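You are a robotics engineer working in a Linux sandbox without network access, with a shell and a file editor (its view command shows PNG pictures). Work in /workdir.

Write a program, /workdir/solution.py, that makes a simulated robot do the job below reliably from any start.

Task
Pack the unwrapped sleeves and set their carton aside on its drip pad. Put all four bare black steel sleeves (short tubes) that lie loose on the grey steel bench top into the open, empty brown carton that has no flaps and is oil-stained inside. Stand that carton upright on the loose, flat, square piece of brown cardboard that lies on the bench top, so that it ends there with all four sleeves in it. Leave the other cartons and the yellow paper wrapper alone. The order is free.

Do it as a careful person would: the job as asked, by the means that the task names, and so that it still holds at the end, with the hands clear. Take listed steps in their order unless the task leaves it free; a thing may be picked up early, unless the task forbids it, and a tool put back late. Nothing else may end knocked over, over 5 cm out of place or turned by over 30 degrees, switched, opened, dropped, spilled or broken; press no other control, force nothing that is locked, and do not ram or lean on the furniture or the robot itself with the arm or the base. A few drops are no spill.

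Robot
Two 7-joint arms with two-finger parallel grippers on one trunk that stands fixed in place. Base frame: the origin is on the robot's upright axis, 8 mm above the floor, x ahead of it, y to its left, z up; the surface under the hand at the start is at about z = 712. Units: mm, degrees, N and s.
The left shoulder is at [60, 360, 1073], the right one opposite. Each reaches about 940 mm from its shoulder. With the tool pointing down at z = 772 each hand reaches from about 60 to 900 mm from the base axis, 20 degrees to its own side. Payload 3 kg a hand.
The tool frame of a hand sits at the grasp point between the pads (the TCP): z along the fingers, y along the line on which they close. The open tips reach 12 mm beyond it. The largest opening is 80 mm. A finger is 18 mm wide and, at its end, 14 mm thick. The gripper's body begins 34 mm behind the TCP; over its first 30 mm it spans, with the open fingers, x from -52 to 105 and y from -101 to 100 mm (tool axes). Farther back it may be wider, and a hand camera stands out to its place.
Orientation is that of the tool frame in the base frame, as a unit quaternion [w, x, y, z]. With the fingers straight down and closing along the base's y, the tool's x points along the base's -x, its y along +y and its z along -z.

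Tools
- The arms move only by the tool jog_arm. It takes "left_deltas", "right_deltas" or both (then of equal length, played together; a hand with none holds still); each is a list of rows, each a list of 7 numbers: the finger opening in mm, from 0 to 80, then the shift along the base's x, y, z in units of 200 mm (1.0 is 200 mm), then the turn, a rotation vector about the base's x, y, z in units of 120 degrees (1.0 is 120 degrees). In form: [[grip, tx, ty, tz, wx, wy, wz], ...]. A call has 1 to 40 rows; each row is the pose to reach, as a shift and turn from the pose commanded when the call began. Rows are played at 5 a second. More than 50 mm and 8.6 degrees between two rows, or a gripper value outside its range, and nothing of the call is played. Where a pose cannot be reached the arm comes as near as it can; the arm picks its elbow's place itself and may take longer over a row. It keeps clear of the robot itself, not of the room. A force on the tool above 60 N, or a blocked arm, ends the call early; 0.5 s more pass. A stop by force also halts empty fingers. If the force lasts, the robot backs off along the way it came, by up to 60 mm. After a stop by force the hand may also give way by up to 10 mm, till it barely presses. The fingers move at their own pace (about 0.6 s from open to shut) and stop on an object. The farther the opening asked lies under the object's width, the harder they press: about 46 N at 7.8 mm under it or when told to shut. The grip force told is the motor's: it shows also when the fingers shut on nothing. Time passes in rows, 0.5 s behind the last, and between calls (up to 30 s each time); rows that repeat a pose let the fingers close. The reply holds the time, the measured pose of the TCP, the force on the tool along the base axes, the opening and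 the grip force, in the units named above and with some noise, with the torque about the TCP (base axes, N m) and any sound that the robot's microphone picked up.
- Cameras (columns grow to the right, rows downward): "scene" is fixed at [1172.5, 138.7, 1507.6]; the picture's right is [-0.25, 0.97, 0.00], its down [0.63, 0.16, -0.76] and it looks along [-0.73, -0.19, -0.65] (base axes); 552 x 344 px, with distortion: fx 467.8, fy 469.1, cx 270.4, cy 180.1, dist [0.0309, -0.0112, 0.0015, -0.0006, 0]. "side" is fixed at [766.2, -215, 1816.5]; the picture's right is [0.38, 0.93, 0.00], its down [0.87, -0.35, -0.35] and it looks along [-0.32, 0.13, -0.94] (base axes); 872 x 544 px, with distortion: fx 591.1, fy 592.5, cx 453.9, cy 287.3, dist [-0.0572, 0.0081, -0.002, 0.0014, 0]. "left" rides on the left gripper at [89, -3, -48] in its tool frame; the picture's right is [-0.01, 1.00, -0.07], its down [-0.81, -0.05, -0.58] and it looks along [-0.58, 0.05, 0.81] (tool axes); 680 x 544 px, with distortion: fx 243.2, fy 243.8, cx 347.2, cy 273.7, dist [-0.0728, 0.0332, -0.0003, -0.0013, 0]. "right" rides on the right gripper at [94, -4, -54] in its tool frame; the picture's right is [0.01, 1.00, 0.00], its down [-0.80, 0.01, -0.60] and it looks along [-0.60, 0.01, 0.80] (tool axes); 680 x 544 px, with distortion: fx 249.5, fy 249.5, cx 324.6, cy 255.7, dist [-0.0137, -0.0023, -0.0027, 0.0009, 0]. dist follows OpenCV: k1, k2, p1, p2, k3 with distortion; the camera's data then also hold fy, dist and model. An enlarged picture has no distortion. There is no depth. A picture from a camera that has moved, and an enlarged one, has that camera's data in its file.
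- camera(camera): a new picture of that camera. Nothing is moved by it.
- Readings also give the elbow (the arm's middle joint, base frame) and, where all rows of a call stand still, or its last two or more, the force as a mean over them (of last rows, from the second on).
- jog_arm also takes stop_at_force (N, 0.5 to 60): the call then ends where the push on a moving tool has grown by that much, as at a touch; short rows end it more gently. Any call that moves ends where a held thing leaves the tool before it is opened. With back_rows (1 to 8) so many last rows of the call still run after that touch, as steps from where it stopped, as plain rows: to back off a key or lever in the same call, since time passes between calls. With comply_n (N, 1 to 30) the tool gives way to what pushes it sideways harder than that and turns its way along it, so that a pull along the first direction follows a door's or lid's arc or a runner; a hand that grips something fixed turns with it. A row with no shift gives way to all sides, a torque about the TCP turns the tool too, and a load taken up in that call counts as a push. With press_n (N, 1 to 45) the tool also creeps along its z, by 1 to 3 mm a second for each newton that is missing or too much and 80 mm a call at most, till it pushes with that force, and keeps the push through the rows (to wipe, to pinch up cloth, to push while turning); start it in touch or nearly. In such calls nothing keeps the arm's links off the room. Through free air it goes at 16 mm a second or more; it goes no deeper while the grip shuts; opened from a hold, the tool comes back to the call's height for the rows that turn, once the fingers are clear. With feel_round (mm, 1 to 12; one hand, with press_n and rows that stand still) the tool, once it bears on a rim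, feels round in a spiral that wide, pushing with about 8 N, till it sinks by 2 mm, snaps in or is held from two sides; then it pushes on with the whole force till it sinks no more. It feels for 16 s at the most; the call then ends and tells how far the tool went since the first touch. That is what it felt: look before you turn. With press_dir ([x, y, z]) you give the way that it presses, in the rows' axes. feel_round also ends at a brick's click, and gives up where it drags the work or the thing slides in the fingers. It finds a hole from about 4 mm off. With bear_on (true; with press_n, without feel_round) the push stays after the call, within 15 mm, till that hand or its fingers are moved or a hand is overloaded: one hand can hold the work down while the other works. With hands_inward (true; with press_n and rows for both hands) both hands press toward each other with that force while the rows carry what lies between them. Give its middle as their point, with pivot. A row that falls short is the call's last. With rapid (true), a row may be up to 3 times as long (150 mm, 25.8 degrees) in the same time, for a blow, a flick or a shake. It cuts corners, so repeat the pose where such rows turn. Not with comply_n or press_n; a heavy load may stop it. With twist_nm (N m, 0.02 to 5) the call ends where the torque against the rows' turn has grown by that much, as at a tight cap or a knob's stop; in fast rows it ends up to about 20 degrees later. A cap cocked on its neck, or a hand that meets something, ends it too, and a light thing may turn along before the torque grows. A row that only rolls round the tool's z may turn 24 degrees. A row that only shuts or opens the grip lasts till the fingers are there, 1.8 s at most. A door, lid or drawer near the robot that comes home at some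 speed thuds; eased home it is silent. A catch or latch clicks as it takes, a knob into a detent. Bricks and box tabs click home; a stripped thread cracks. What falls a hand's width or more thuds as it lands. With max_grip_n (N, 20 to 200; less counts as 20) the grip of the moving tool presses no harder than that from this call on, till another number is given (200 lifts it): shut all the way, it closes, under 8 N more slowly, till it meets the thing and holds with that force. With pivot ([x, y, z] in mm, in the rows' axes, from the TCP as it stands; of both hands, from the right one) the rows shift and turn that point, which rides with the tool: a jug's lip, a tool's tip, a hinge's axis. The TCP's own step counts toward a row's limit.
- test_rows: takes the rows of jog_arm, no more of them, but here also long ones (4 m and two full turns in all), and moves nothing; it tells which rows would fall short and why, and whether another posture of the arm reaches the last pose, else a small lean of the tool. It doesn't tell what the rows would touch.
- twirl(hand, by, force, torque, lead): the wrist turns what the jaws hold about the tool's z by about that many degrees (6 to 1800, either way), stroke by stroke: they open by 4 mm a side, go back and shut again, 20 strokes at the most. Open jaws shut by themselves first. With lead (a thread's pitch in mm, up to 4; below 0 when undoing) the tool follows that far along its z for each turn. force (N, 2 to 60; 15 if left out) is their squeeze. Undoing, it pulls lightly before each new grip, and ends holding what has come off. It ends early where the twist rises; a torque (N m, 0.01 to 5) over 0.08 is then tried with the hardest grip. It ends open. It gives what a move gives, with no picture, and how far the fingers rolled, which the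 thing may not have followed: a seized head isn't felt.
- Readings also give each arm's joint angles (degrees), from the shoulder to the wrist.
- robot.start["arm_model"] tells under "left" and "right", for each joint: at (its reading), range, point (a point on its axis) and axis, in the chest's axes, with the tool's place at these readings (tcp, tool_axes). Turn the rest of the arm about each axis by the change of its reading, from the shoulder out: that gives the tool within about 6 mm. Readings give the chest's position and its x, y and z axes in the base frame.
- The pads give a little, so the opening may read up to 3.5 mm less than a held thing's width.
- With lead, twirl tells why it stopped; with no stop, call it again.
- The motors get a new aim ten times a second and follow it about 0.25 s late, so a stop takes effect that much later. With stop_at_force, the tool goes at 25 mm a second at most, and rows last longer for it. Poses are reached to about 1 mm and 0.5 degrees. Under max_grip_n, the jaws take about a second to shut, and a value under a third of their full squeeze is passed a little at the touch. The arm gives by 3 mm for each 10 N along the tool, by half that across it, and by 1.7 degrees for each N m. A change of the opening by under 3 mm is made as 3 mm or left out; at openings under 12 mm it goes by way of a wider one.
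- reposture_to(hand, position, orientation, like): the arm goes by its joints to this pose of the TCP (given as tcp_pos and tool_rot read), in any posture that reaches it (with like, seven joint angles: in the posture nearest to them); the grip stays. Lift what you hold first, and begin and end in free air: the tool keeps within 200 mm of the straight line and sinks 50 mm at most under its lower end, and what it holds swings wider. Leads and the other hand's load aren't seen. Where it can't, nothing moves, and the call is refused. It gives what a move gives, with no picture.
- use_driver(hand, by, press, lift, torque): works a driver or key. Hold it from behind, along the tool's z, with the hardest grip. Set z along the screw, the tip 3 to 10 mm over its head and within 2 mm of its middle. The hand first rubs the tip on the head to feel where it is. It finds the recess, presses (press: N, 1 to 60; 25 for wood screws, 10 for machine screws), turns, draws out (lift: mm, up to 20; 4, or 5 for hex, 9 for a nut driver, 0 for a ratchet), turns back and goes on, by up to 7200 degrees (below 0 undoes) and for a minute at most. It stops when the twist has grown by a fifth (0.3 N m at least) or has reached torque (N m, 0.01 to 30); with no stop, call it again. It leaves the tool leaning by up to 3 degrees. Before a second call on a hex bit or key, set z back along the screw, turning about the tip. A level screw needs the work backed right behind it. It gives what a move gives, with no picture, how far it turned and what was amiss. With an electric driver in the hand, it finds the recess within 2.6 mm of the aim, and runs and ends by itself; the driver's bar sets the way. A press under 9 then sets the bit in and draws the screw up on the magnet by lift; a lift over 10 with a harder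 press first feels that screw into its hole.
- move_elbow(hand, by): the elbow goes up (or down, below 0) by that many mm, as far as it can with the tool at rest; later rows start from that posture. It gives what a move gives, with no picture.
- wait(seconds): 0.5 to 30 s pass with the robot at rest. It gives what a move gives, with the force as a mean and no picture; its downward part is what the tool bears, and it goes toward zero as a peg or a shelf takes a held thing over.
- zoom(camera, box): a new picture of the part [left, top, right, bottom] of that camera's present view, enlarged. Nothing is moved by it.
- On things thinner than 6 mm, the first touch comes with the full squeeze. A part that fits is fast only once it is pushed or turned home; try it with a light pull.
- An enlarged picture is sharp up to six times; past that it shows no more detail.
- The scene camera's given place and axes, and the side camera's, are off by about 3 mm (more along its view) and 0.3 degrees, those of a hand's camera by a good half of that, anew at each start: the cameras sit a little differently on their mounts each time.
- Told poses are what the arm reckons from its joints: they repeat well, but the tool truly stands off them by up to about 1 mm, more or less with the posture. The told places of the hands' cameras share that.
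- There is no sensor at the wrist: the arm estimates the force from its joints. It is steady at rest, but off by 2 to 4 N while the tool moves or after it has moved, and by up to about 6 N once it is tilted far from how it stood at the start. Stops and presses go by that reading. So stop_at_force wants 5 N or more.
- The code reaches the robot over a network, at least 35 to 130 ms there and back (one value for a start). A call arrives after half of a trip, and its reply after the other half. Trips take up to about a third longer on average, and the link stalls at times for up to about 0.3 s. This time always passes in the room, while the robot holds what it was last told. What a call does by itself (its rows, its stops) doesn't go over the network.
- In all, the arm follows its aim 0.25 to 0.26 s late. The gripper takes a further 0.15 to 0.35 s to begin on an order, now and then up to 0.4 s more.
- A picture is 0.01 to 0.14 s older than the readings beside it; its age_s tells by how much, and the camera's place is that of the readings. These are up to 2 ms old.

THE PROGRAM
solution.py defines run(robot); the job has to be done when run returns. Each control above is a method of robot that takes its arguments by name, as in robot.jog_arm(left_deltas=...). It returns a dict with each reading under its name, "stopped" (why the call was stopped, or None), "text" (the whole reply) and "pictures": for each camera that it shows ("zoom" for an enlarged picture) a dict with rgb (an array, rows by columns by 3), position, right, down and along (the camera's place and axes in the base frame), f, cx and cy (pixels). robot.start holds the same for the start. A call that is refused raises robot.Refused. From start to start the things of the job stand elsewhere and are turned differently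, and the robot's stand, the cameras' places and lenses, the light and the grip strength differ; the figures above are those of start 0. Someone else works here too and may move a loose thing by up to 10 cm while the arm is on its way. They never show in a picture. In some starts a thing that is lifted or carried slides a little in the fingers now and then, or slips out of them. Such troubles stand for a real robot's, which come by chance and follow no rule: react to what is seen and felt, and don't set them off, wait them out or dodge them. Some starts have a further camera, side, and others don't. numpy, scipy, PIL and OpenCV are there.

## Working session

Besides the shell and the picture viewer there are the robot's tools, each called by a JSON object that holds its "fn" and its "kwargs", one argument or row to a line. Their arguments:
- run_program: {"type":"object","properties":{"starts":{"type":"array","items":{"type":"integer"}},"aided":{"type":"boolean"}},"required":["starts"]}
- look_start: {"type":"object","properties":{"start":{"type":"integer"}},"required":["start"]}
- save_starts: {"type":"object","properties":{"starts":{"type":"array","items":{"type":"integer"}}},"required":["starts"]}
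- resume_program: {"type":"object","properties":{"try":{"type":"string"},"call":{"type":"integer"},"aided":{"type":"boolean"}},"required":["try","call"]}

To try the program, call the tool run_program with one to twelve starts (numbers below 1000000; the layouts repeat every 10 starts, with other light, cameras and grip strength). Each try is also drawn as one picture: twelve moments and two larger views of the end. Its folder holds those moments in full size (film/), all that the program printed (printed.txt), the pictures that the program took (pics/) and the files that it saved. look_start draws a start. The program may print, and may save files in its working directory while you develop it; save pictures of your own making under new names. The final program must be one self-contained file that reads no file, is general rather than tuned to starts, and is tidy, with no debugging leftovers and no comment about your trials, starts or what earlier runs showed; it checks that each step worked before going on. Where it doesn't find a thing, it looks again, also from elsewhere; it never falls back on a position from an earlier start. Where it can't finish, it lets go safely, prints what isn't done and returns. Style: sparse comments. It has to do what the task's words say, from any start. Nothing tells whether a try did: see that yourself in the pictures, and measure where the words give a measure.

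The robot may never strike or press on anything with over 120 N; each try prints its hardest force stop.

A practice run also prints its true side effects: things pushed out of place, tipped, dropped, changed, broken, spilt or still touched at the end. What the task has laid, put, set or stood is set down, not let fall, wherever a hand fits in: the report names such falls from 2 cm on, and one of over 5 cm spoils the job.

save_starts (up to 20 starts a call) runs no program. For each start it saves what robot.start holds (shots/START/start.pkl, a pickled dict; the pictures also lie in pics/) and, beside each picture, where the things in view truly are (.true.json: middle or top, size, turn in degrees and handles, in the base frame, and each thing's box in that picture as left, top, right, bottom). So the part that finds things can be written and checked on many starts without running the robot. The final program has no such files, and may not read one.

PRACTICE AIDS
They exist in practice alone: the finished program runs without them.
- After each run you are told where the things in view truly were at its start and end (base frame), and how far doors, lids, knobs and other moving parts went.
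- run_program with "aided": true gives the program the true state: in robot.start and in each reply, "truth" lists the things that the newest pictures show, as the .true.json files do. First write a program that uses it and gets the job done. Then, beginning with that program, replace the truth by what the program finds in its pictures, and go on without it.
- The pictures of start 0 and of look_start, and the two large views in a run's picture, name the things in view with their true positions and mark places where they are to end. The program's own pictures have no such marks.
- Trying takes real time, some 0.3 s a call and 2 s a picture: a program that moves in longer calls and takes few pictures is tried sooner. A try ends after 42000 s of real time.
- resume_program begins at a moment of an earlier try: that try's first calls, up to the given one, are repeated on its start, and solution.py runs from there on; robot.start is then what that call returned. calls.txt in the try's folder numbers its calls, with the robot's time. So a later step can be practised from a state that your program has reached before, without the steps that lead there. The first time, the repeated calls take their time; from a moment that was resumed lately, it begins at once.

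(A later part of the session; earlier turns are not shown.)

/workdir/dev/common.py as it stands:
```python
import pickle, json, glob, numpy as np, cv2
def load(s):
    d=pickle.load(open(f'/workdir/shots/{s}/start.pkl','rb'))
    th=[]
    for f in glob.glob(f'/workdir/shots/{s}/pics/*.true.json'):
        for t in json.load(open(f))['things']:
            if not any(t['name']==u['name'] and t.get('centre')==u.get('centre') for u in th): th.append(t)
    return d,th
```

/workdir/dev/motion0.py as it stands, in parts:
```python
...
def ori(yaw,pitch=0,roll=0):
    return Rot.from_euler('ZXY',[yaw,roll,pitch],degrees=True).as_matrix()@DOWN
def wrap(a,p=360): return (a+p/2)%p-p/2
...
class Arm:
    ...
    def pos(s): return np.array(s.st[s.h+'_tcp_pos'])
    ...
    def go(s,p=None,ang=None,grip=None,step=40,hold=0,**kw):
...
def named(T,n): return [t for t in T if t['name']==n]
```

```bash
cd /workdir/dev; cat > pack.py <<'E'
import numpy as np,sys
from scipy.optimize import differential_evolution
from motion0 import ori
P=[]
for sx in(1,-1):
  for sy in(1,-1):
    P+=[(15*sx,94*sy,-34),(17*sx,99*sy,-42),(10*sx,102*sy,-50),(20*sx,97*sy,-90),(8*sx,102*sy,-100),(32*sx,20*sy,-100),(44*sx,20*sy,-105)]
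for sy in(1,-1): P+=[(-52,16*sy,-45),(-52,16*sy,-88),(98,13*sy,-44),(108,13*sy,-64),(90,13*sy,-80)]
P=np.array(P,float)
def rect(c,a,hx,hy):
    u=np.array([np.cos(a),np.sin(a)]);v=np.array([-u[1],u[0]])
    return np.array([c+i*hx*u+j*hy*v for i,j in((1,1),(1,-1),(-1,-1),(-1,1))]),(u,v)
def sep(A,B):
    return max(max((A[0]@n).min()-(B[0]@n).max(),(B[0]@n).min()-(A[0]@n).max()) for n in A[1]+B[1])
def ev(q,det=False):
    S=[];m=[]
    L=[q[:6],q[6:12]]
    L=[L[0],L[0]*[-1,-1,1,1,1,1]+[0,0,180,0,0,0],L[1],L[1]*[-1,-1,1,1,1,1]+[0,0,180,0,0,0]]
    for x,y,phi,d,be,ro in L:
        W=(P@ori(phi,be,ro).T)[:,:2]+[x,y]
        m.append(([94,109]-np.abs(W)).min())
        a=np.radians(phi);u=np.array([np.cos(a),np.sin(a)])
        s=rect(np.array([x,y])+d*u,a,40,12); f=rect(np.array([x,y]),a,10+abs(be)*.2,31)
        m.append(([94,109]-np.abs(s[0])).min())
        for o in S: m+=[sep(s,o)+2,sep(f,o)+2]
        S.append(s)
    return np.round(m,1) if det else -min(m)
for D,B,Rr in((25,0,0),(28,0,0),(25,15,0),(25,0,10),(25,15,10)):
    best=None
    for seed in range(2):
        r=differential_evolution(ev,[(-60,60),(-40,40),(-55,55),(-D,D),(-B,B+1e-6),(-Rr,Rr+1e-6)]*2,seed=seed,maxiter=130,popsize=10,polish=False,tol=0)
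        print(D,B,Rr,round(-r.fun,1),r.x.round(0),flush=True)
E
timeout 560 python3 pack.py
```

```text
25 0 0 5.5 [-0. 28. 52. 25.  0.  0. 34.  1.  0. 15.  0.  0.]
25 0 0 5.5 [ -0. -28. -52.  25.   0.   0.  36.  -1.   0.  12.   0.   0.]
28 0 0 5.9 [-0. 27. 51. 28.  0.  0. 35. -1. -0. 13.  0.  0.]
28 0 0 4.3 [ -1.  21. -44. -28.   0.   0.  35.   6.  22.  14.   0.   0.]
25 15 0 5.3 [ 2. 29. 51. 23. -2.  0. 40.  1.  2.  8. -9.  0.]
25 15 0 5.6 [ 21.  16.  36.  20. -11.   0.  11. -31. -47.  25. -14.   0.]
25 0 10 4.1 [-3. 32. 52. 24.  0.  2. 32.  1. 16. 16.  0. -2.]
25 0 10 4.5 [27.  0. 31. 24.  0. -9. -9. 34. 50. 24.  0. 10.]
25 15 10 7.2 [  1. -39. -50.  24. -12. -10.  34.  -0. -21.  11.  -4.   2.]
25 15 10 7.2 [ 29.  10. -31.  20. -11.   9.   6. -37. -47.  25. -15. -10.]
```

```bash
cd /workdir; cat dev/motion0.py > solution.py; cat >> solution.py <<'E'
import io,contextlib,pickle
def run(robot):
    log=[]
    with contextlib.redirect_stdout(io.StringIO()):
        st=dict(robot.start); L=Arm(robot,'left',st); R=Arm(robot,'right',st)
        def shot(A,tag):
            r=robot.camera(camera=A.h); log.append(dict(tag=tag,hand=A.h,pic=r['pictures'][A.h],pos=A.pos,rot=A.rot,gap=st[A.h+'_finger_gap'],truth=r['truth'])); return r['truth']
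        T=st['truth']
        L.go([420,330,1080],[0,25,0]); R.go([420,-330,1080],[0,25,0]); shot(L,'survey'); shot(R,'survey')
        R.go([600,-110,1080]); shot(R,'survey'); R.go([420,-330,1080]); L.go([600,150,1080]); shot(L,'survey')
        S=sorted(named(T,'steel sleeve'),key=lambda t:np.hypot(t['centre'][0]-60,t['centre'][1]+360))
        for A,s,y in ((L,S[-1],-45),(L,S[-2],-45),(R,S[0],45),(R,S[1],45)):
            if A is R and L.pos[2]<1000: L.go([400,450,1100],[0,0,0])
            a=wrap(s['yaw']-y,180)+y; q=np.array(s['centre'])
            A.go(q+[0,0,170]+u(a)*20,[a,0,0],60); shot(A,'sleeve')
    pickle.dump(log,open('log.pkl','wb'))
E
```

```text
(no output)
```

{"fn": "run_program", "kwargs": {
  "starts": [20,21,12,23,4,25,16,27,28,9],
  "aided": true
}}

```text
start 20: the program ran to its end; ended at 30 s after 18 calls; force stops 0; side effects: none; picture: runs/005_start20/film.png
truly, at the start (base frame, mm): steel sleeve middle [447.0, 319.0, 724.0], turned 2.0 degrees; empty carton middle [558.0, -23.0, 769.0], turned -178.0 degrees; steel sleeve middle [345.0, 112.0, 724.0], turned -6.0 degrees; steel sleeve middle [644.0, 166.0, 724.0], turned -92.0 degrees; steel sleeve middle [542.0, 164.0, 724.0], turned -53.0 degrees; cardboard pad middle [543.0, -351.0, 714.0], turned 178.0 degrees; flapped carton near flap middle [746.0, -25.0, 805.0], turned to 186.0 degrees (shut 0.0, open 186.0)
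truly, at the end (base frame, mm): steel sleeve middle [447.0, 319.0, 724.0], turned 2.0 degrees; empty carton middle [558.0, -23.0, 769.0], turned -178.0 degrees; steel sleeve middle [345.0, 112.0, 724.0], turned -6.0 degrees; steel sleeve middle [644.0, 166.0, 724.0], turned -92.0 degrees; steel sleeve middle [542.0, 164.0, 724.0], turned -53.0 degrees; cardboard pad middle [543.0, -351.0, 714.0], turned 178.0 degrees; flapped carton near flap middle [746.0, -25.0, 805.0], turned to 186.0 degrees (shut 0.0, open 186.0); flapped carton left flap middle [899.0, 71.0, 840.0], turned to 130.0 degrees (shut 0.0, open 130.0); crumpled plastic bag middle [902.0, -42.0, 834.0]; flapped carton middle [896.0, -29.0, 762.0], turned -91.0 degrees
truly, parts that move: flapped carton near flap turns from 0 (shut) to 186 (open) degrees: 186 at the start, 186 to 186 on the way, 186 at the end; flapped carton right flap turns from 0 (shut) to 178 (open) degrees: 178 at the start, 178 to 178 on the way, 178 at the end; flapped carton left flap turns from 0 (shut) to 130 (open) degrees: 130 at the start, 130 to 130 on the way, 130 at the end

start 21: the program ran to its end; ended at 24 s after 18 calls; force stops 0; side effects: none; picture: runs/005_start21/film.png
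truly, at the start (base frame, mm): steel sleeve middle [580.0, 196.0, 739.0], turned 1.0 degrees; empty carton middle [592.0, -12.0, 785.0], turned 112.0 degrees; steel sleeve middle [458.0, 370.0, 739.0], turned -123.0 degrees; steel sleeve middle [726.0, 361.0, 739.0], turned 147.0 degrees; steel sleeve middle [570.0, 431.0, 739.0], turned -175.0 degrees; cardboard pad middle [690.0, -348.0, 730.0], turned 176.0 degrees; flapped carton near flap middle [825.0, 0.0, 821.0], turned to 186.0 degrees (shut 0.0, open 186.0); flapped carton right flap middle [972.0, -119.0, 834.0], turned to 178.0 degrees (shut 0.0, open 178.0); crumpled plastic bag middle [980.0, -17.0, 849.0]
truly, at the end (base frame, mm): steel sleeve middle [580.0, 196.0, 739.0], turned 1.0 degrees; empty carton middle [592.0, -12.0, 785.0], turned 112.0 degrees; steel sleeve middle [458.0, 370.0, 739.0], turned -123.0 degrees; steel sleeve middle [726.0, 361.0, 739.0], turned 147.0 degrees; steel sleeve middle [570.0, 431.0, 739.0], turned -175.0 degrees; cardboard pad middle [690.0, -348.0, 730.0], turned 176.0 degrees; flapped carton near flap middle [825.0, 0.0, 821.0], turned to 186.0 degrees (shut 0.0, open 186.0)
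truly, parts that move: flapped carton near flap turns from 0 (shut) to 186 (open) degrees: 186 at the start, 186 to 186 on the way, 186 at the end; flapped carton right flap turns from 0 (shut) to 178 (open) degrees: 178 at the start, 178 to 178 on the way, 178 at the end; flapped carton left flap turns from 0 (shut) to 130 (open) degrees: 130 at the start, 130 to 130 on the way, 130 at the end

start 12: the program ran to its end; ended at 23 s after 18 calls; force stops 0; side effects: none; picture: runs/005_start12/film.png
truly, at the start (base frame, mm): steel sleeve middle [571.0, 101.0, 733.0], turned 95.0 degrees; empty carton middle [533.0, -107.0, 779.0], turned -4.0 degrees; steel sleeve middle [657.0, 370.0, 733.0], turned 23.0 degrees; steel sleeve middle [667.0, 142.0, 733.0], turned -172.0 degrees; steel sleeve middle [571.0, 290.0, 733.0], turned -169.0 degrees; cardboard pad middle [482.0, -372.0, 724.0], turned -114.0 degrees; flapped carton near flap middle [801.0, -67.0, 815.0], turned to 186.0 degrees (shut 0.0, open 186.0); flapped carton right flap middle [943.0, -192.0, 828.0], turned to 178.0 degrees (shut 0.0, open 178.0); crumpled plastic bag middle [956.0, -91.0, 843.0]
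truly, at the end (base frame, mm): steel sleeve middle [571.0, 101.0, 733.0], turned 95.0 degrees; empty carton middle [533.0, -107.0, 779.0], turned -4.0 degrees; steel sleeve middle [657.0, 370.0, 733.0], turned 23.0 degrees; steel sleeve middle [667.0, 142.0, 733.0], turned -172.0 degrees; steel sleeve middle [571.0, 290.0, 733.0], turned -169.0 degrees; cardboard pad middle [482.0, -372.0, 724.0], turned -114.0 degrees; flapped carton near flap middle [801.0, -67.0, 815.0], turned to 186.0 degrees (shut 0.0, open 186.0); flapped carton left flap middle [958.0, 23.0, 850.0], turned to 130.0 degrees (shut 0.0, open 130.0); crumpled plastic bag middle [956.0, -91.0, 843.0]; flapped carton middle [951.0, -77.0, 771.0], turned -94.0 degrees; flapped carton right flap middle [943.0, -192.0, 828.0], turned to 178.0 degrees (shut 0.0, open 178.0)
truly, parts that move: flapped carton near flap turns from 0 (shut) to 186 (open) degrees: 186 at the start, 186 to 186 on the way, 186 at the end; flapped carton right flap turns from 0 (shut) to 178 (open) degrees: 178 at the start, 178 to 178 on the way, 178 at the end; flapped carton left flap turns from 0 (shut) to 130 (open) degrees: 130 at the start, 130 to 130 on the way, 130 at the end

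start 23: the program ran to its end; ended at 25 s after 18 calls; force stops 0; side effects: none; picture: runs/005_start23/film.png
truly, at the start (base frame, mm): steel sleeve middle [386.0, 306.0, 732.0], turned -166.0 degrees; empty carton middle [408.0, -39.0, 777.0], turned 93.0 degrees; steel sleeve middle [508.0, 398.0, 732.0], turned 105.0 degrees; steel sleeve middle [550.0, 125.0, 732.0], turned 104.0 degrees; steel sleeve middle [586.0, 325.0, 732.0], turned 131.0 degrees; cardboard pad middle [410.0, -395.0, 722.0], turned 34.0 degrees; flapped carton near flap middle [744.0, -31.0, 814.0], turned to 186.0 degrees (shut 0.0, open 186.0); crumpled plastic bag middle [897.0, -60.0, 842.0]; flapped carton right flap middle [882.0, -161.0, 827.0], turned to 178.0 degrees (shut 0.0, open 178.0); flapped carton left flap middle [903.0, 53.0, 848.0], turned to 130.0 degrees (shut 0.0, open 130.0); flapped carton middle [893.0, -46.0, 770.0], turned -96.0 degrees
truly, at the end (base frame, mm): steel sleeve middle [386.0, 306.0, 732.0], turned -166.0 degrees; empty carton middle [408.0, -39.0, 777.0], turned 93.0 degrees; steel sleeve middle [508.0, 398.0, 732.0], turned 105.0 degrees; steel sleeve middle [550.0, 125.0, 732.0], turned 104.0 degrees; steel sleeve middle [586.0, 325.0, 732.0], turned 131.0 degrees; cardboard pad middle [410.0, -395.0, 722.0], turned 34.0 degrees
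truly, parts that move: flapped carton near flap turns from 0 (shut) to 186 (open) degrees: 186 at the start, 186 to 186 on the way, 186 at the end; flapped carton right flap turns from 0 (shut) to 178 (open) degrees: 178 at the start, 178 to 178 on the way, 178 at the end; flapped carton left flap turns from 0 (shut) to 130 (open) degrees: 130 at the start, 130 to 130 on the way, 130 at the end

start 4: the program ran to its end; ended at 30 s after 18 calls; force stops 0; side effects: none; picture: runs/005_start4/film.png
truly, at the start (base frame, mm): steel sleeve middle [615.0, 131.0, 727.0], turned 135.0 degrees; empty carton middle [427.0, -66.0, 772.0], turned -103.0 degrees; steel sleeve middle [309.0, 278.0, 727.0], turned -94.0 degrees; steel sleeve middle [463.0, 398.0, 727.0], turned -26.0 degrees; steel sleeve middle [526.0, 476.0, 727.0], turned -114.0 degrees; cardboard pad middle [519.0, -369.0, 717.0], turned 97.0 degrees; flapped carton near flap middle [742.0, 26.0, 809.0], turned to 186.0 degrees (shut 0.0, open 186.0)
truly, at the end (base frame, mm): steel sleeve middle [615.0, 131.0, 727.0], turned 135.0 degrees; empty carton middle [427.0, -66.0, 772.0], turned -103.0 degrees; steel sleeve middle [309.0, 278.0, 727.0], turned -94.0 degrees; steel sleeve middle [463.0, 398.0, 727.0], turned -26.0 degrees; steel sleeve middle [526.0, 476.0, 727.0], turned -114.0 degrees; cardboard pad middle [519.0, -369.0, 717.0], turned 97.0 degrees; flapped carton near flap middle [742.0, 26.0, 809.0], turned to 186.0 degrees (shut 0.0, open 186.0); flapped carton left flap middle [888.0, 131.0, 844.0], turned to 130.0 degrees (shut 0.0, open 130.0); crumpled plastic bag middle [898.0, 19.0, 837.0]; flapped carton middle [892.0, 32.0, 765.0], turned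 -88.0 degrees; flapped carton right flap middle [896.0, -84.0, 822.0], turned to 178.0 degrees (shut 0.0, open 178.0)
truly, parts that move: flapped carton near flap turns from 0 (shut) to 186 (open) degrees: 186 at the start, 186 to 186 on the way, 186 at the end; flapped carton right flap turns from 0 (shut) to 178 (open) degrees: 178 at the start, 178 to 178 on the way, 178 at the end; flapped carton left flap turns from 0 (shut) to 130 (open) degrees: 130 at the start, 130 to 130 on the way, 130 at the end

start 25: the program ran to its end; ended at 27 s after 18 calls; force stops 0; side effects: none; picture: runs/005_start25/film.png
truly, at the start (base frame, mm): steel sleeve middle [399.0, -128.0, 722.0], turned 89.0 degrees; empty carton middle [598.0, -148.0, 768.0], turned -18.0 degrees; steel sleeve middle [540.0, 370.0, 722.0], turned -149.0 degrees; steel sleeve middle [554.0, 241.0, 722.0], turned -84.0 degrees; steel sleeve middle [654.0, 85.0, 722.0], turned 148.0 degrees; cardboard pad middle [583.0, -419.0, 713.0], turned 164.0 degrees; flapped carton near flap middle [789.0, -130.0, 804.0], turned to 186.0 degrees (shut 0.0, open 186.0)
truly, at the end (base frame, mm): steel sleeve middle [399.0, -128.0, 722.0], turned 89.0 degrees; empty carton middle [598.0, -148.0, 768.0], turned -18.0 degrees; steel sleeve middle [540.0, 370.0, 722.0], turned -149.0 degrees; steel sleeve middle [554.0, 241.0, 722.0], turned -84.0 degrees; steel sleeve middle [654.0, 85.0, 722.0], turned 148.0 degrees; cardboard pad middle [583.0, -419.0, 713.0], turned 164.0 degrees; flapped carton near flap middle [789.0, -130.0, 804.0], turned to 186.0 degrees (shut 0.0, open 186.0); flapped carton left flap middle [955.0, -59.0, 839.0], turned to 130.0 degrees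 (shut 0.0, open 130.0); crumpled plastic bag middle [940.0, -171.0, 833.0]; flapped carton middle [937.0, -157.0, 760.0], turned -101.0 degrees; flapped carton right flap middle [916.0, -271.0, 817.0], turned to 178.0 degrees (shut 0.0, open 178.0)
truly, parts that move: flapped carton near flap turns from 0 (shut) to 186 (open) degrees: 186 at the start, 186 to 186 on the way, 186 at the end; flapped carton left flap turns from 0 (shut) to 130 (open) degrees: 130 at the start, 130 to 130 on the way, 130 at the end; flapped carton right flap turns from 0 (shut) to 178 (open) degrees: 178 at the start, 178 to 178 on the way, 178 at the end

start 16: the program ran to its end; ended at 25 s after 18 calls; force stops 0; side effects: none; picture: runs/005_start16/film.png
truly, at the start (base frame, mm): steel sleeve middle [404.0, 179.0, 736.0], turned -170.0 degrees; empty carton middle [558.0, -43.0, 781.0], turned -49.0 degrees; steel sleeve middle [701.0, 361.0, 736.0], turned 125.0 degrees; steel sleeve middle [650.0, 240.0, 736.0], turned 145.0 degrees; steel sleeve middle [530.0, 476.0, 736.0], turned -96.0 degrees; cardboard pad middle [598.0, -367.0, 726.0], turned 26.0 degrees
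truly, at the end (base frame, mm): steel sleeve middle [404.0, 179.0, 736.0], turned -170.0 degrees; empty carton middle [558.0, -43.0, 781.0], turned -49.0 degrees; steel sleeve middle [701.0, 361.0, 736.0], turned 125.0 degrees; steel sleeve middle [650.0, 240.0, 736.0], turned 145.0 degrees; steel sleeve middle [530.0, 476.0, 736.0], turned -96.0 degrees; cardboard pad middle [598.0, -367.0, 726.0], turned 26.0 degrees; flapped carton near flap middle [801.0, 8.0, 817.0], turned to 186.0 degrees (shut 0.0, open 186.0); flapped carton left flap middle [950.0, 109.0, 852.0], turned to 130.0 degrees (shut 0.0, open 130.0); crumpled plastic bag middle [956.0, -4.0, 846.0]; flapped carton middle [951.0, 9.0, 774.0], turned -90.0 degrees
truly, parts that move: flapped carton near flap turns from 0 (shut) to 186 (open) degrees: 186 at the start, 186 to 186 on the way, 186 at the end; flapped carton right flap turns from 0 (shut) to 178 (open) degrees: 178 at the start, 178 to 178 on the way, 178 at the end; flapped carton left flap turns from 0 (shut) to 130 (open) degrees: 130 at the start, 130 to 130 on the way, 130 at the end

start 27: the program ran to its end; ended at 26 s after 18 calls; force stops 0; side effects: none; picture: runs/005_start27/film.png
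truly, at the start (base frame, mm): steel sleeve middle [375.0, 369.0, 727.0], turned 97.0 degrees; empty carton middle [512.0, -47.0, 773.0], turned 156.0 degrees; steel sleeve middle [628.0, 287.0, 727.0], turned 21.0 degrees; steel sleeve middle [355.0, 181.0, 727.0], turned -161.0 degrees; steel sleeve middle [639.0, 378.0, 727.0], turned -40.0 degrees; cardboard pad middle [493.0, -372.0, 718.0], turned -31.0 degrees; flapped carton near flap middle [770.0, 28.0, 809.0], turned to 186.0 degrees (shut 0.0, open 186.0); flapped carton right flap middle [924.0, -82.0, 822.0], turned to 178.0 degrees (shut 0.0, open 178.0); crumpled plastic bag middle [926.0, 21.0, 837.0]
truly, at the end (base frame, mm): steel sleeve middle [375.0, 369.0, 727.0], turned 97.0 degrees; empty carton middle [512.0, -47.0, 773.0], turned 156.0 degrees; steel sleeve middle [628.0, 287.0, 727.0], turned 21.0 degrees; steel sleeve middle [355.0, 181.0, 727.0], turned -161.0 degrees; steel sleeve middle [639.0, 378.0, 727.0], turned -40.0 degrees; cardboard pad middle [493.0, -372.0, 718.0], turned -31.0 degrees
truly, parts that move: flapped carton near flap turns from 0 (shut) to 186 (open) degrees: 186 at the start, 186 to 186 on the way, 186 at the end; flapped carton right flap turns from 0 (shut) to 178 (open) degrees: 178 at the start, 178 to 178 on the way, 178 at the end; flapped carton left flap turns from 0 (shut) to 130 (open) degrees: 130 at the start, 130 to 130 on the way, 130 at the end

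start 28: the program ran to its end; ended at 21 s after 18 calls; force stops 0; side effects: none; picture: runs/005_start28/film.png
truly, at the start (base frame, mm): steel sleeve middle [351.0, -48.0, 725.0], turned -172.0 degrees; empty carton middle [536.0, -99.0, 770.0], turned 5.0 degrees; steel sleeve middle [453.0, 286.0, 725.0], turned -172.0 degrees; steel sleeve middle [665.0, 319.0, 725.0], turned 10.0 degrees; steel sleeve middle [405.0, 118.0, 725.0], turned -142.0 degrees; cardboard pad middle [638.0, -442.0, 715.0], turned -126.0 degrees; flapped carton near flap middle [748.0, -92.0, 806.0], turned to 186.0 degrees (shut 0.0, open 186.0); flapped carton right flap middle [882.0, -225.0, 819.0], turned to 178.0 degrees (shut 0.0, open 178.0); crumpled plastic bag middle [901.0, -125.0, 835.0]
truly, at the end (base frame, mm): steel sleeve middle [351.0, -48.0, 725.0], turned -172.0 degrees; empty carton middle [536.0, -99.0, 770.0], turned 5.0 degrees; steel sleeve middle [453.0, 286.0, 725.0], turned -172.0 degrees; steel sleeve middle [665.0, 319.0, 725.0], turned 10.0 degrees; steel sleeve middle [405.0, 118.0, 725.0], turned -142.0 degrees; cardboard pad middle [638.0, -442.0, 715.0], turned -126.0 degrees; flapped carton near flap middle [748.0, -92.0, 806.0], turned to 186.0 degrees (shut 0.0, open 186.0)
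truly, parts that move: flapped carton near flap turns from 0 (shut) to 186 (open) degrees: 186 at the start, 186 to 186 on the way, 186 at the end; flapped carton right flap turns from 0 (shut) to 178 (open) degrees: 178 at the start, 178 to 178 on the way, 178 at the end; flapped carton left flap turns from 0 (shut) to 130 (open) degrees: 130 at the start, 130 to 130 on the way, 130 at the end

start 9: the program ran to its end; ended at 24 s after 18 calls; force stops 0; side effects: none; picture: runs/005_start9/film.png
truly, at the start (base frame, mm): steel sleeve middle [469.0, 193.0, 741.0], turned 71.0 degrees; empty carton middle [606.0, -186.0, 786.0], turned -5.0 degrees; steel sleeve middle [447.0, 313.0, 741.0], turned 11.0 degrees; steel sleeve middle [693.0, 272.0, 741.0], turned -2.0 degrees; steel sleeve middle [617.0, -4.0, 741.0], turned 138.0 degrees; cardboard pad middle [484.0, -468.0, 731.0], turned -165.0 degrees; flapped carton near flap middle [796.0, -101.0, 822.0], turned to 186.0 degrees (shut 0.0, open 186.0)
truly, at the end (base frame, mm): steel sleeve middle [469.0, 193.0, 741.0], turned 71.0 degrees; empty carton middle [606.0, -186.0, 786.0], turned -5.0 degrees; steel sleeve middle [447.0, 313.0, 741.0], turned 11.0 degrees; steel sleeve middle [693.0, 272.0, 741.0], turned -2.0 degrees; steel sleeve middle [617.0, -4.0, 741.0], turned 138.0 degrees; cardboard pad middle [484.0, -468.0, 731.0], turned -165.0 degrees
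truly, parts that move: flapped carton near flap turns from 0 (shut) to 186 (open) degrees: 186 at the start, 186 to 186 on the way, 186 at the end; flapped carton right flap turns from 0 (shut) to 178 (open) degrees: 178 at the start, 178 to 178 on the way, 178 at the end; flapped carton left flap turns from 0 (shut) to 130 (open) degrees: 130 at the start, 130 to 130 on the way, 130 at the end
```

```bash
cd /workdir/dev; cat >> common.py <<'E'
def montage(ims,n,path='/workdir/dev/v.png'):
    ims=[cv2.cvtColor(i,cv2.COLOR_GRAY2RGB) if i.ndim==2 else i for i in ims]
    while len(ims)%n: ims.append(ims[0]*0)
    cv2.imwrite(path,np.vstack([np.hstack(ims[i:i+n]) for i in range(0,len(ims),n)])[:,:,::-1])
S5=[20, 21, 12, 23, 4, 25, 16, 27, 28, 9]
def log5(s): return pickle.load(open(f'/workdir/runs/005_start{s}/log.pkl','rb'))
E
python3 -c "
from common import *
ims=[]
for s in (4,16,28):
    l=log5(s)
    ims+=[cv2.resize(l[i]['pic']['rgb'],(425,340),interpolation=cv2.INTER_AREA) for i in (0,3,4,6)]
montage(ims,4)"
```

```text
(no output)
```

View /workdir/dev/v.png

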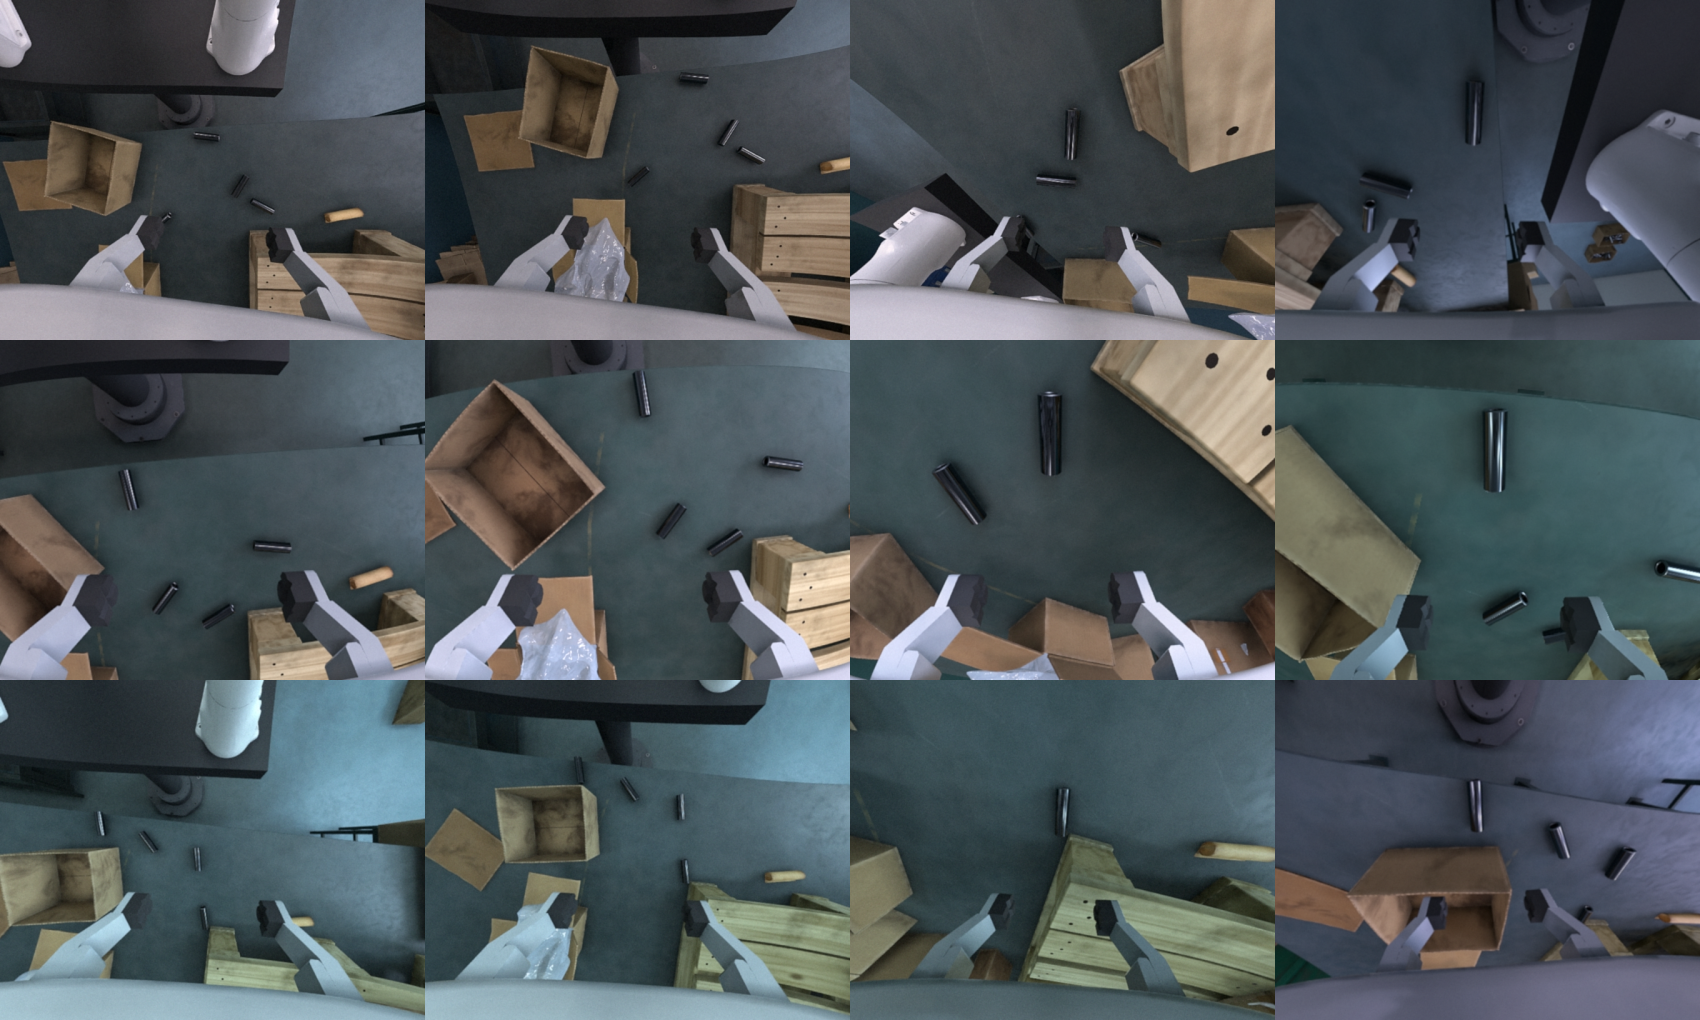

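```bash
cd /workdir/dev; cat > p0_head.py <<'E'
"""Stand the empty carton on its drip pad and lay the four loose sleeves in it."""
import itertools
from dataclasses import dataclass, replace

import cv2
import numpy as np
from scipy import ndimage, optimize
from scipy.spatial.transform import Rotation

BENCH_ABOUT = 712.0
CARTON_SIZE = (198.0, 228.0, 115.0)
WALL, FLOOR = 5.0, 6.0
PAD_SIZE = (200.0, 225.0, 5.0)
SLEEVE_SIZE = (80.0, 24.0, 24.0)
SLEEVES = 4
AREA = (200.0, 960.0, -760.0, 760.0)
SIDE = {"left": 1, "right": -1}
REACH = 765.0
UP = np.array([0.0, 0.0, 1.0])


class Trouble(Exception):
    pass


# ---------------------------------------------------------------- geometry

def wrap(angle, period=360.0):
    return (angle + period / 2) % period - period / 2


def heading(yaw):
    a = np.radians(yaw)
    return np.stack([np.cos(a), np.sin(a)], axis=-1)


def turned(xy, yaw):
    xy = np.asarray(xy, float)
    return xy[..., :1] * heading(yaw) + xy[..., 1:2] * heading(yaw + 90)


def at(xy, z):
    xy = np.asarray(xy, float)
    return np.concatenate([xy[..., :2], np.broadcast_to(z, xy.shape[:-1])[..., None]], axis=-1)


def apart(a, b):
    return float(np.linalg.norm(np.asarray(a)[:2] - np.asarray(b)[:2]))


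def grid(x0, x1, y0, y1, step):
    xs, ys = np.arange(x0, x1 + step / 2, step), np.arange(y0, y1 + step / 2, step)
    return np.stack(np.meshgrid(xs, ys, indexing="ij"), axis=-1)


def around(xy, radius):
    return xy[0] - radius, xy[0] + radius, xy[1] - radius, xy[1] + radius


def tool_axes(yaw, pitch=0.0, roll=0.0):
    """Fingers down at zero; the camera sits opposite to the yaw, and pitch raises it."""
    turn = Rotation.from_euler("ZXY", [yaw, roll, pitch], degrees=True)
    return turn.as_matrix() @ np.diag([-1.0, 1.0, -1.0])


@dataclass(eq=False)
class Thing:
    """An upright box: its middle, the direction of its first side, its size and its foot."""
    xy: np.ndarray
    yaw: float
    size: tuple
    foot: float

    @property
    def top(self):
        return self.foot + self.size[2]

    @property
    def half(self):
        return np.array(self.size[:2]) / 2

    def world(self, local):
        return self.xy + turned(local, self.yaw)

    def local(self, xy):
        return turned(np.asarray(xy)[..., :2] - self.xy, -self.yaw)

    def outside(self, xy):
        d = np.abs(self.local(xy)) - self.half
        return np.linalg.norm(np.maximum(d, 0), axis=-1) + np.minimum(d.max(axis=-1), 0)

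    def outline(self, grow=0.0):
        return self.world(np.array([(1, 1), (-1, 1), (-1, -1), (1, -1)]) * (self.half + grow))

    def corners(self, grow=0.0):
        return np.vstack([at(self.outline(grow), z) for z in (self.foot, self.top)])


E
cat > p1_view.py <<'E'
# ---------------------------------------------------------------- pictures

class View:
    """A hand camera's picture, with the hand's own parts masked out."""

    def __init__(self, picture, tcp, axes, gap):
        self.eye = np.array(picture["position"], float)
        self.axes = np.array([picture[k] for k in ("right", "down", "along")], float)
        self.focal = picture["f"], picture.get("fy", picture["f"])
        self.centre = picture["cx"], picture["cy"]
        self.dist = picture.get("dist", np.zeros(5))
        self.rgb = np.asarray(picture["rgb"], np.float32)
        self.clear = np.ones(self.rgb.shape[:2], np.float32)
        parts = [((0, 24), (-105, 105), (-50, -30))]
        for s in (1, -1):
            parts.append(((-12, 12), (s * (gap / 2 - 3), s * (gap / 2 + 17)), (-14, 15)))
            parts.append(((-14, 14), (s * (gap / 2 - 3), s * (gap / 2 + 30)), (-40, -9)))
        for part in parts:
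            self.hide(np.array(list(itertools.product(*part))) @ axes.T + tcp)

        soft = cv2.GaussianBlur(self.rgb, (0, 0), 1.0) + 4
        self.grey = np.log(self.rgb.mean(axis=2) + 10)
        tint = np.log(soft[..., 0] / soft[..., 2])
        ground = at(grid(280, 900, -700, 700, 8), BENCH_ABOUT)
        tints, greys = self.sample(tint, ground), self.sample(self.grey, ground)
        bench = tints < np.nanpercentile(tints, 12) + 0.2
        self.brown = tint - np.median(tints[bench])
        self.grey -= np.median(greys[bench])

    def project(self, points):
        x, y, z = np.moveaxis((points - self.eye) @ self.axes.T, -1, 0)
        z = np.maximum(z, 0.01 * np.hypot(x, y) + 1e-6)
        x, y = x / z, y / z
        r2 = x * x + y * y
        k1, k2, p1, p2, k3 = self.dist
        s = np.minimum(r2, 5.0)
        scale = 1 + s * (k1 + s * (k2 + s * k3))
        fade = s / np.maximum(r2, 1e-9)
        u = x * scale + fade * (2 * p1 * x * y + p2 * (r2 + 2 * x * x))
        v = y * scale + fade * (p1 * (r2 + 2 * y * y) + 2 * p2 * x * y)
        return np.stack([u, v], axis=-1) * self.focal + self.centre

    def sample(self, image, points):
        """The image's values where the points appear; nan where they are out of sight."""
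        pixels = self.project(points).astype(np.float32)
        shape = pixels.shape[:-1]
        pixels = pixels.reshape(shape[0], -1, 2)
        values = cv2.remap(image.astype(np.float32), pixels, None, cv2.INTER_LINEAR)
        values[cv2.remap(self.clear, pixels, None, cv2.INTER_LINEAR) < 0.99] = np.nan
        return values.reshape(shape + image.shape[2:])

    def cover(self, corners):
        """The pixels that the convex body with these corners covers."""
        t = np.linspace(0, 1, 9)[:, None, None, None]
        points = (corners[:, None] * t + corners[None] * (1 - t)).reshape(-1, 3)
        points = points[(points - self.eye) @ self.axes[2] > 5]
        mask = np.zeros(self.clear.shape, np.uint8)
        if len(points):
            pixels = np.clip(self.project(points), -8000, 8000).round().astype(np.int32)
            cv2.fillConvexPoly(mask, cv2.convexHull(pixels), 1)
        return mask > 0

    def hide(self, corners):
        self.clear[self.cover(corners)] = 0


E
cat > mk.sh <<'E'
cd /workdir/dev; cat p[0-9]_*.py > sol.py
E
cat >> common.py <<'E'
def things(l):
    import sol
    T=[]
    for e in l:
        for t in e['truth']:
            if 'size' in t and not any(t['name']==q['name'] and np.linalg.norm(np.subtract(t['centre'],q['centre']))<5 for q in T): T.append(t)
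    mk=lambda t,dy=0,sz=None: sol.Thing(np.array(t['centre'][:2]),t['yaw']+dy,sz or tuple(t['size']),t['foot_top_z'][0])
    g=lambda n:[t for t in T if t['name']==n]
    return ([mk(t) for t in g('empty carton')]+[None])[0],([mk(t,90,(200,225,5)) for t in g('cardboard pad')]+[None])[0],[mk(t) for t in g('steel sleeve')]
def views(l):
    import sol
    return [sol.View(e['pic'],e['pos'],e['rot'],e['gap']) for e in l]
np.set_printoptions(precision=2,suppress=True,linewidth=200)
E
sh mk.sh; python3 -W ignore -c "
from common import *
from sol import *
ims=[]
for s in S5:
    l=log5(s); V=views(l); C,P,S=things(l)
    b=[];c=[];p=[]
    for v in V:
        g=grid(380,640,-520,500,4); m=v.cover(C.corners(8))|v.cover(P.corners(8))
        for q in S: m|=v.cover(q.corners(8))
        x=v.sample(np.where(m,np.nan,v.brown),at(g,C.foot)); b.append(np.nanpercentile(x,[1,95]))
        k=v.cover(C.corners(-8))&(v.clear>0)
        if k.sum()>500: c.append(np.percentile(v.brown[k],[3,50]))
    print(s,'bench',np.min(b),np.max(b,0)[1].round(2),'carton',np.min(c,0),np.max(c,0))
    if s in (4,28):
        for i in (1,2,3,4):
            v=V[i]; im=v.rgb.copy()*(.4+.6*v.clear[...,None]); im[v.brown>.28,0]=255; im[(v.grey>.55)&(v.brown<.28),2]=255; ims.append(cv2.resize(im.astype(np.uint8),(425,340)))
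montage(ims,4)
"
```

```text
20 bench -0.08249342665076256 0.04 carton [0.46 0.53] [0.63 0.73]
21 bench -0.09414852529764176 0.05 carton [0.53 0.64] [0.62 0.75]
12 bench -0.06606647059321404 0.05 carton [0.17 0.49] [0.57 0.78]
23 bench -0.06212766468524933 0.03 carton [0.46 0.5 ] [0.55 0.72]
4 bench -0.08528994388878346 0.05 carton [0.39 0.52] [0.6  0.75]
25 bench -0.07164931178092956 0.08 carton [0.52 0.59] [0.58 0.67]
16 bench -0.09011130928993225 0.04 carton [0.46 0.55] [0.59 0.77]
27 bench -0.07353155806660652 0.05 carton [0.39 0.43] [0.64 0.81]
28 bench -0.06477956235408783 0.04 carton [0.48 0.53] [0.61 0.78]
9 bench -0.08536617755889893 0.06 carton [0.4  0.54] [0.62 0.72]
```

View /workdir/dev/v.png

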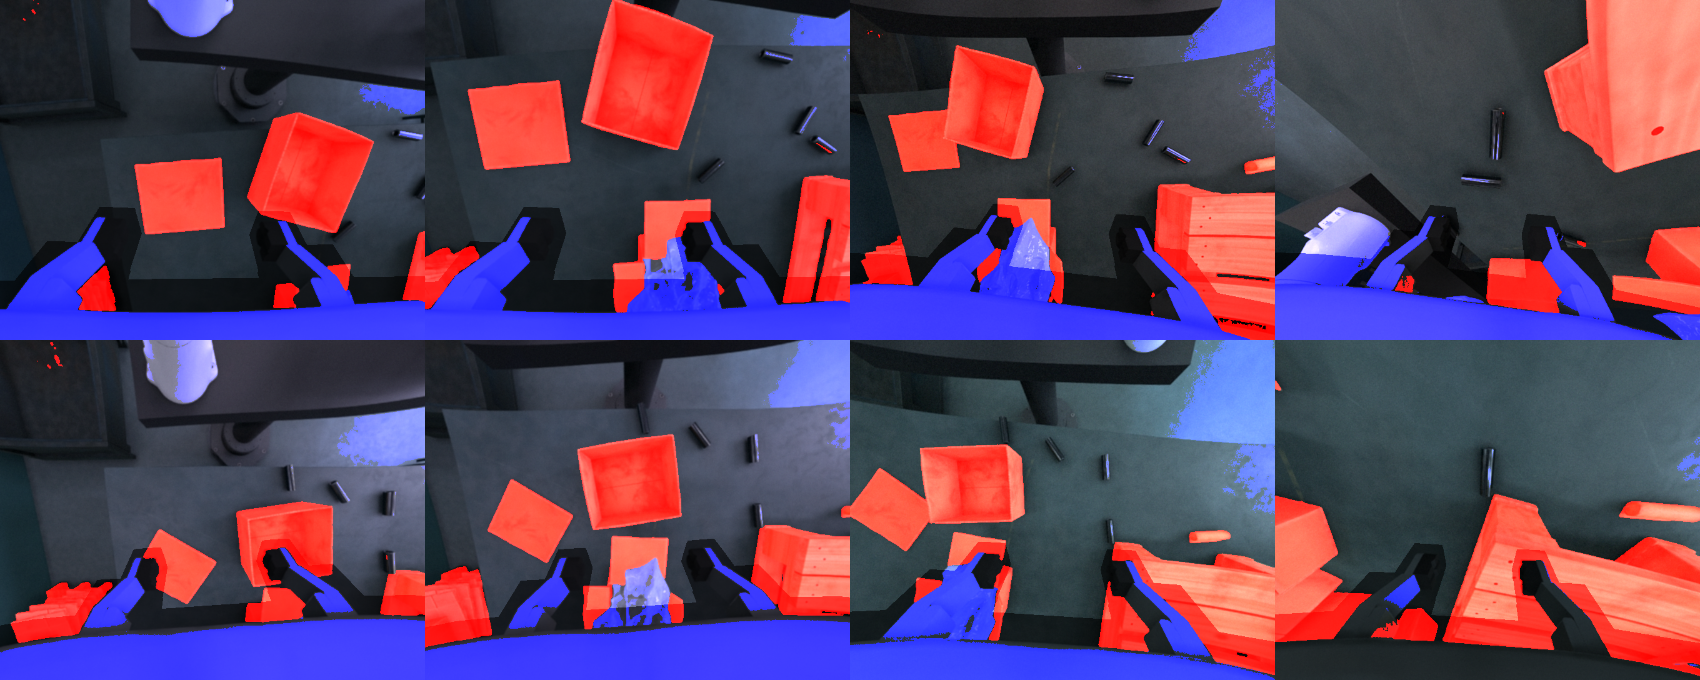

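```bash
cd /workdir/dev; python3 - <<'E'
s=open('p1_view.py').read()
s=s.replace("""        self.brown = tint - np.median(tints[bench])
        self.grey -= np.median(greys[bench])
""","""        neutral = np.median(tints[bench])
        self.grey -= np.median(greys[bench])
        self.tint = tint - neutral
        self.redness = self.rgb[..., 0] + 4 - np.exp(neutral) * (self.rgb[..., 2] + 4)
        self.brown = ndimage.binary_opening(self.tint > 0.25, np.ones((5, 5)))
""")
s=s.replace('''        pixels = self.project(points).astype(np.float32)
        shape = pixels.shape[:-1]
        pixels = pixels.reshape(shape[0], -1, 2)
''','''        return self.read(image, self.project(points))

    def read(self, image, pixels):
        shape = pixels.shape[:-1]
        pixels = pixels.astype(np.float32).reshape(shape[0], -1, 2)
''')
open('p1_view.py','w').write(s)
E
cat > p2_find.py <<'E'
def match_rectangle(value, weight, step, size, inner, outer, yaws):
    """Mean value in a band within a rectangle's outline less that in a band round it.

    Returns the best score and its yaw for each cell; unseen cells count for nothing.
    """
    radius = step * np.ceil((np.hypot(*size[:2]) / 2 + outer[1]) / step)
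    cells = grid(*around((0, 0), radius), step)
    signed = (np.nan_to_num(value - 0.5) * weight).astype(np.float32)
    weight = weight.astype(np.float32)
    scores = []
    for yaw in yaws:
        d = Thing(np.zeros(2), yaw, size, 0).outside(cells)
        means = []
        for low, high in (inner, outer):
            band = np.clip(np.minimum(d - low, high - d) / step + 0.5, 0, 1).astype(np.float32)
            total, seen = (cv2.filter2D(a, -1, band / band.sum(), borderType=cv2.BORDER_CONSTANT)
                           for a in (signed, weight))
            means.append(total / (0.7 * seen + 0.3))
        scores.append(means[0] - means[1])
    return np.max(scores, axis=0), np.asarray(yaws)[np.argmax(scores, axis=0)]


def peaks(score, yaw, cells, least, spacing):
    score = score.copy()
    while score.max() > least:
        best = np.unravel_index(np.argmax(score), score.shape)
        yield score[best], cells[best], float(yaw[best])
        score[np.linalg.norm(cells - cells[best], axis=-1) < spacing] = -1


def masked(view, image, things, grow=3.0):
    image = image.astype(np.float32)
    for thing in things:
        image[view.cover(thing.corners(grow))] = np.nan
    return image


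def brown_slice(views, cells, z, hiding=()):
    """1 where every view that sees the cell shows cardboard there, nan where none sees it."""
    return np.fmin.reduce([v.sample(masked(v, v.brown, hiding), at(cells, z)) for v in views])


def silhouette(box, eye):
    """Points on the edges that outline the box from eye, in units of its half sides."""
    eye = np.append(box.local(eye) / box.half, 2 * (eye[2] - box.foot) / box.size[2] - 1)
    points, directions = [], []
    for axis in range(3 if box.size[2] > 30 else 2):
        a, b = [k for k in range(3) if k != axis]
        for sa, sb in itertools.product((1, -1), repeat=2):
            if (sa * eye[a] > 1) != (sb * eye[b] > 1):
                for t in np.linspace(-0.9, 0.9, int(box.size[axis] / 8)):
                    point = np.zeros(3)
                    point[[axis, a, b]] = t, sa, sb
                    points.append(point)
                    directions.append(np.eye(3)[axis])
    return np.array(points), np.array(directions)


def box_points(box, unit):
    return at(box.world(unit[:, :2] * box.half), box.foot + (unit[:, 2] + 1) / 2 * box.size[2])


def brown_edges(view, box, span):
    """Where cardboard meets the bench within span of the box's outline."""
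    unit, directions = silhouette(box, view.eye)
    points = box_points(box, unit)
    along = box_points(box, unit + 0.01 * directions)
    out = np.cross(along - points, points - view.eye)
    out *= np.sign(np.sum(out * (points - box.corners().mean(axis=0)), axis=1))[:, None]
    out /= np.linalg.norm(out, axis=1)[:, None]
    pixels = view.project(points)
    normal = (view.project(along) - pixels)[:, ::-1] * (1, -1)
    normal /= np.linalg.norm(normal, axis=1)[:, None] + 1e-9
    per_mm = np.sum((view.project(points + out) - pixels) * normal, axis=1)
    normal *= np.sign(per_mm)[:, None]
    per_mm = np.abs(per_mm)
    steps = np.arange(-40, 40.1, 0.5)
    lines = pixels[:, None] + normal[:, None] * steps[:, None]
    tints, rednesses = view.read(view.tint, lines), view.read(view.redness, lines)
    found, missing = [], 0
    for i, (tint, redness) in enumerate(zip(tints, rednesses)):
        near = np.abs(steps) < span * per_mm[i] + 1.5
        edges = np.flatnonzero(near[8:-8] & (tint[8:-8] > 0.25) & (tint[9:-7] <= 0.25)
                               & (tint[:-16] > 0.3) & (tint[16:] < 0.2)) + 8
        if len(edges) == 0:
            missing += bool(np.all(tint[near] < 0.25))
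            continue
        k = edges[np.argmin(np.abs(steps[edges]))]
        ramp = redness[k - 8:k + 9]
        ramp = np.maximum.accumulate(ramp[::-1])
        shift = np.interp((ramp[0] + ramp[-3]) / 2, ramp, steps[k - 8:k + 9][::-1]) / per_mm[i]
        found.append([*unit[i], *out[i], points[i] @ out[i] + shift])
    return found, missing


def fit_box(views, box, doubt=(0.01, 0.01, 0.01, 0.01), spans=(14, 7, 4)):
    """Fits a cardboard box's outline; doubt is that of its three sides and its foot.

    Returns None where the pictures don't bear the fit out.
    """
    def build(p):
        return Thing(p[:2].copy(), p[2], tuple(p[3:6]), p[6])

    def errors(p):
        return np.sum(box_points(build(p), edges[:, :3]) * edges[:, 3:6], axis=1) - edges[:, 6]

    def residuals(p):
        e = errors(p)
        return np.append(0.4 * e / (1 + (e / 1.5) ** 2) ** 0.35, (p - prior) / (30, 30, 15, *doubt))

    p = prior = np.array([*box.xy, box.yaw, *box.size, box.foot], float)
    for span in spans:
        seen = [brown_edges(view, build(p), span) for view in views]
        edges = np.array([edge for found, _ in seen for edge in found])
        if len(edges) < 15:
            return None
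        p = optimize.least_squares(residuals, p).x
    good = edges[np.abs(errors(p)) < 4]
    both_ways = min(np.sum(np.abs(good[:, k]) < 1) for k in (0, 1)) >= 5
    return build(p) if both_ways and len(good) > 6 * sum(missing for _, missing in seen) else None


def find_box(views, size, foot, doubt, area=AREA, hiding=(), least=0.55):
    cells = grid(*area, 5)
    value = brown_slice(views, cells, foot + 0.9 * size[2], hiding)
    score, yaw = match_rectangle(value, np.isfinite(value), 5, size, (-50, -3), (5, 25),
                                 np.arange(0, 180, 3))
    for _, xy, angle in itertools.islice(peaks(score, yaw, cells, least, 60), 3):
        fits = [fit_box(views, Thing(xy, angle + turn, size, foot), doubt, (22, 12, 6, 4))
                for turn in (0, 90)]
        misfit = [np.abs(np.divide(f.size, size) - 1).max() if f else 1 for f in fits]
        if min(misfit) < 0.1:
            return fits[np.argmin(misfit)]
    return None


E
sh mk.sh; cat > t_box.py <<'E'
from common import *
from sol import *
import time
ims=[]
for s in S5:
    l=log5(s); V=views(l); C,P,S=things(l); t=time.time()
    c=find_box(V[:4],CARTON_SIZE,BENCH_ABOUT,(4,4,3,20))
    p=find_box(V[:4],PAD_SIZE,c.foot,(4,4,.01,5),hiding=[c])
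    print(s,*[f'{a.xy-b.xy} {wrap(a.yaw-b.yaw,180):.1f} {np.array(a.size)} {a.foot-b.foot:.1f} |' if a else None for a,b in((c,C),(p,P))],round(time.time()-t,1))
    for v,e in zip(V[4:],l[4:]):
        q=min(S,key=lambda q:apart(q.xy,e['pos']))
        im=v.sample(v.rgb,at(q.world(grid(-60,60,-35,35,.5)),q.foot+12)); ims.append(np.clip(np.nan_to_num(im)*1.6,0,255).astype(np.uint8))
montage(ims,12)
E
python3 -W ignore t_box.py
```

```text
20 [-1.43 -0.14] -0.3 [196.36 223.71 114.45] 2.0 | [-2.15  1.53] -0.2 [197.24 224.72   5.  ] 1.5 | 1.3
21 [-1.52 -2.9 ] 0.1 [196.93 226.93 112.6 ] 1.1 | [-2.72 -0.64] -0.0 [196.26 222.57   5.  ] 3.1 | 1.3
12 [-0.45 -2.51] -0.2 [196.15 224.26 113.31] 3.3 | [-1.94 -2.09] -0.4 [197.8 224.7   5. ] 0.5 | 1.3
23 [0.9  0.91] -0.1 [194.18 223.97 114.53] 2.7 | [-0.73  1.13] 0.4 [197.68 224.4    5.  ] 1.2 | 1.3
4 [-2.17 -1.32] -0.4 [196.63 225.21 114.36] 2.0 | [-1.03 -1.97] -0.0 [199.59 225.75   5.  ] -0.2 | 1.2Traceback (most recent call last):
  File "/workdir/dev/t_box.py", line 8, in <module>
    p=find_box(V[:4],PAD_SIZE,c.foot,(4,4,.01,5),hiding=[c])
  File "/workdir/dev/sol.py", line 298, in find_box
    fits = [fit_box(views, Thing(xy, angle + turn, size, foot), doubt, (22, 12, 6, 4))
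            ~~~~~~~^^^^^^^^^^^^^^^^^^^^^^^^^^^^^^^^^^^^^^^^^^^^^^^^^^^^^^^^^^^^^^^^^^^
  File "/workdir/dev/sol.py", line 286, in fit_box
    p = optimize.least_squares(residuals, p).x
        ~~~~~~~~~~~~~~~~~~~~~~^^^^^^^^^^^^^^
    return func(*args, **kwargs)
    raise ValueError("Residuals are not finite in the initial point.")
ValueError: Residuals are not finite in the initial point.
```

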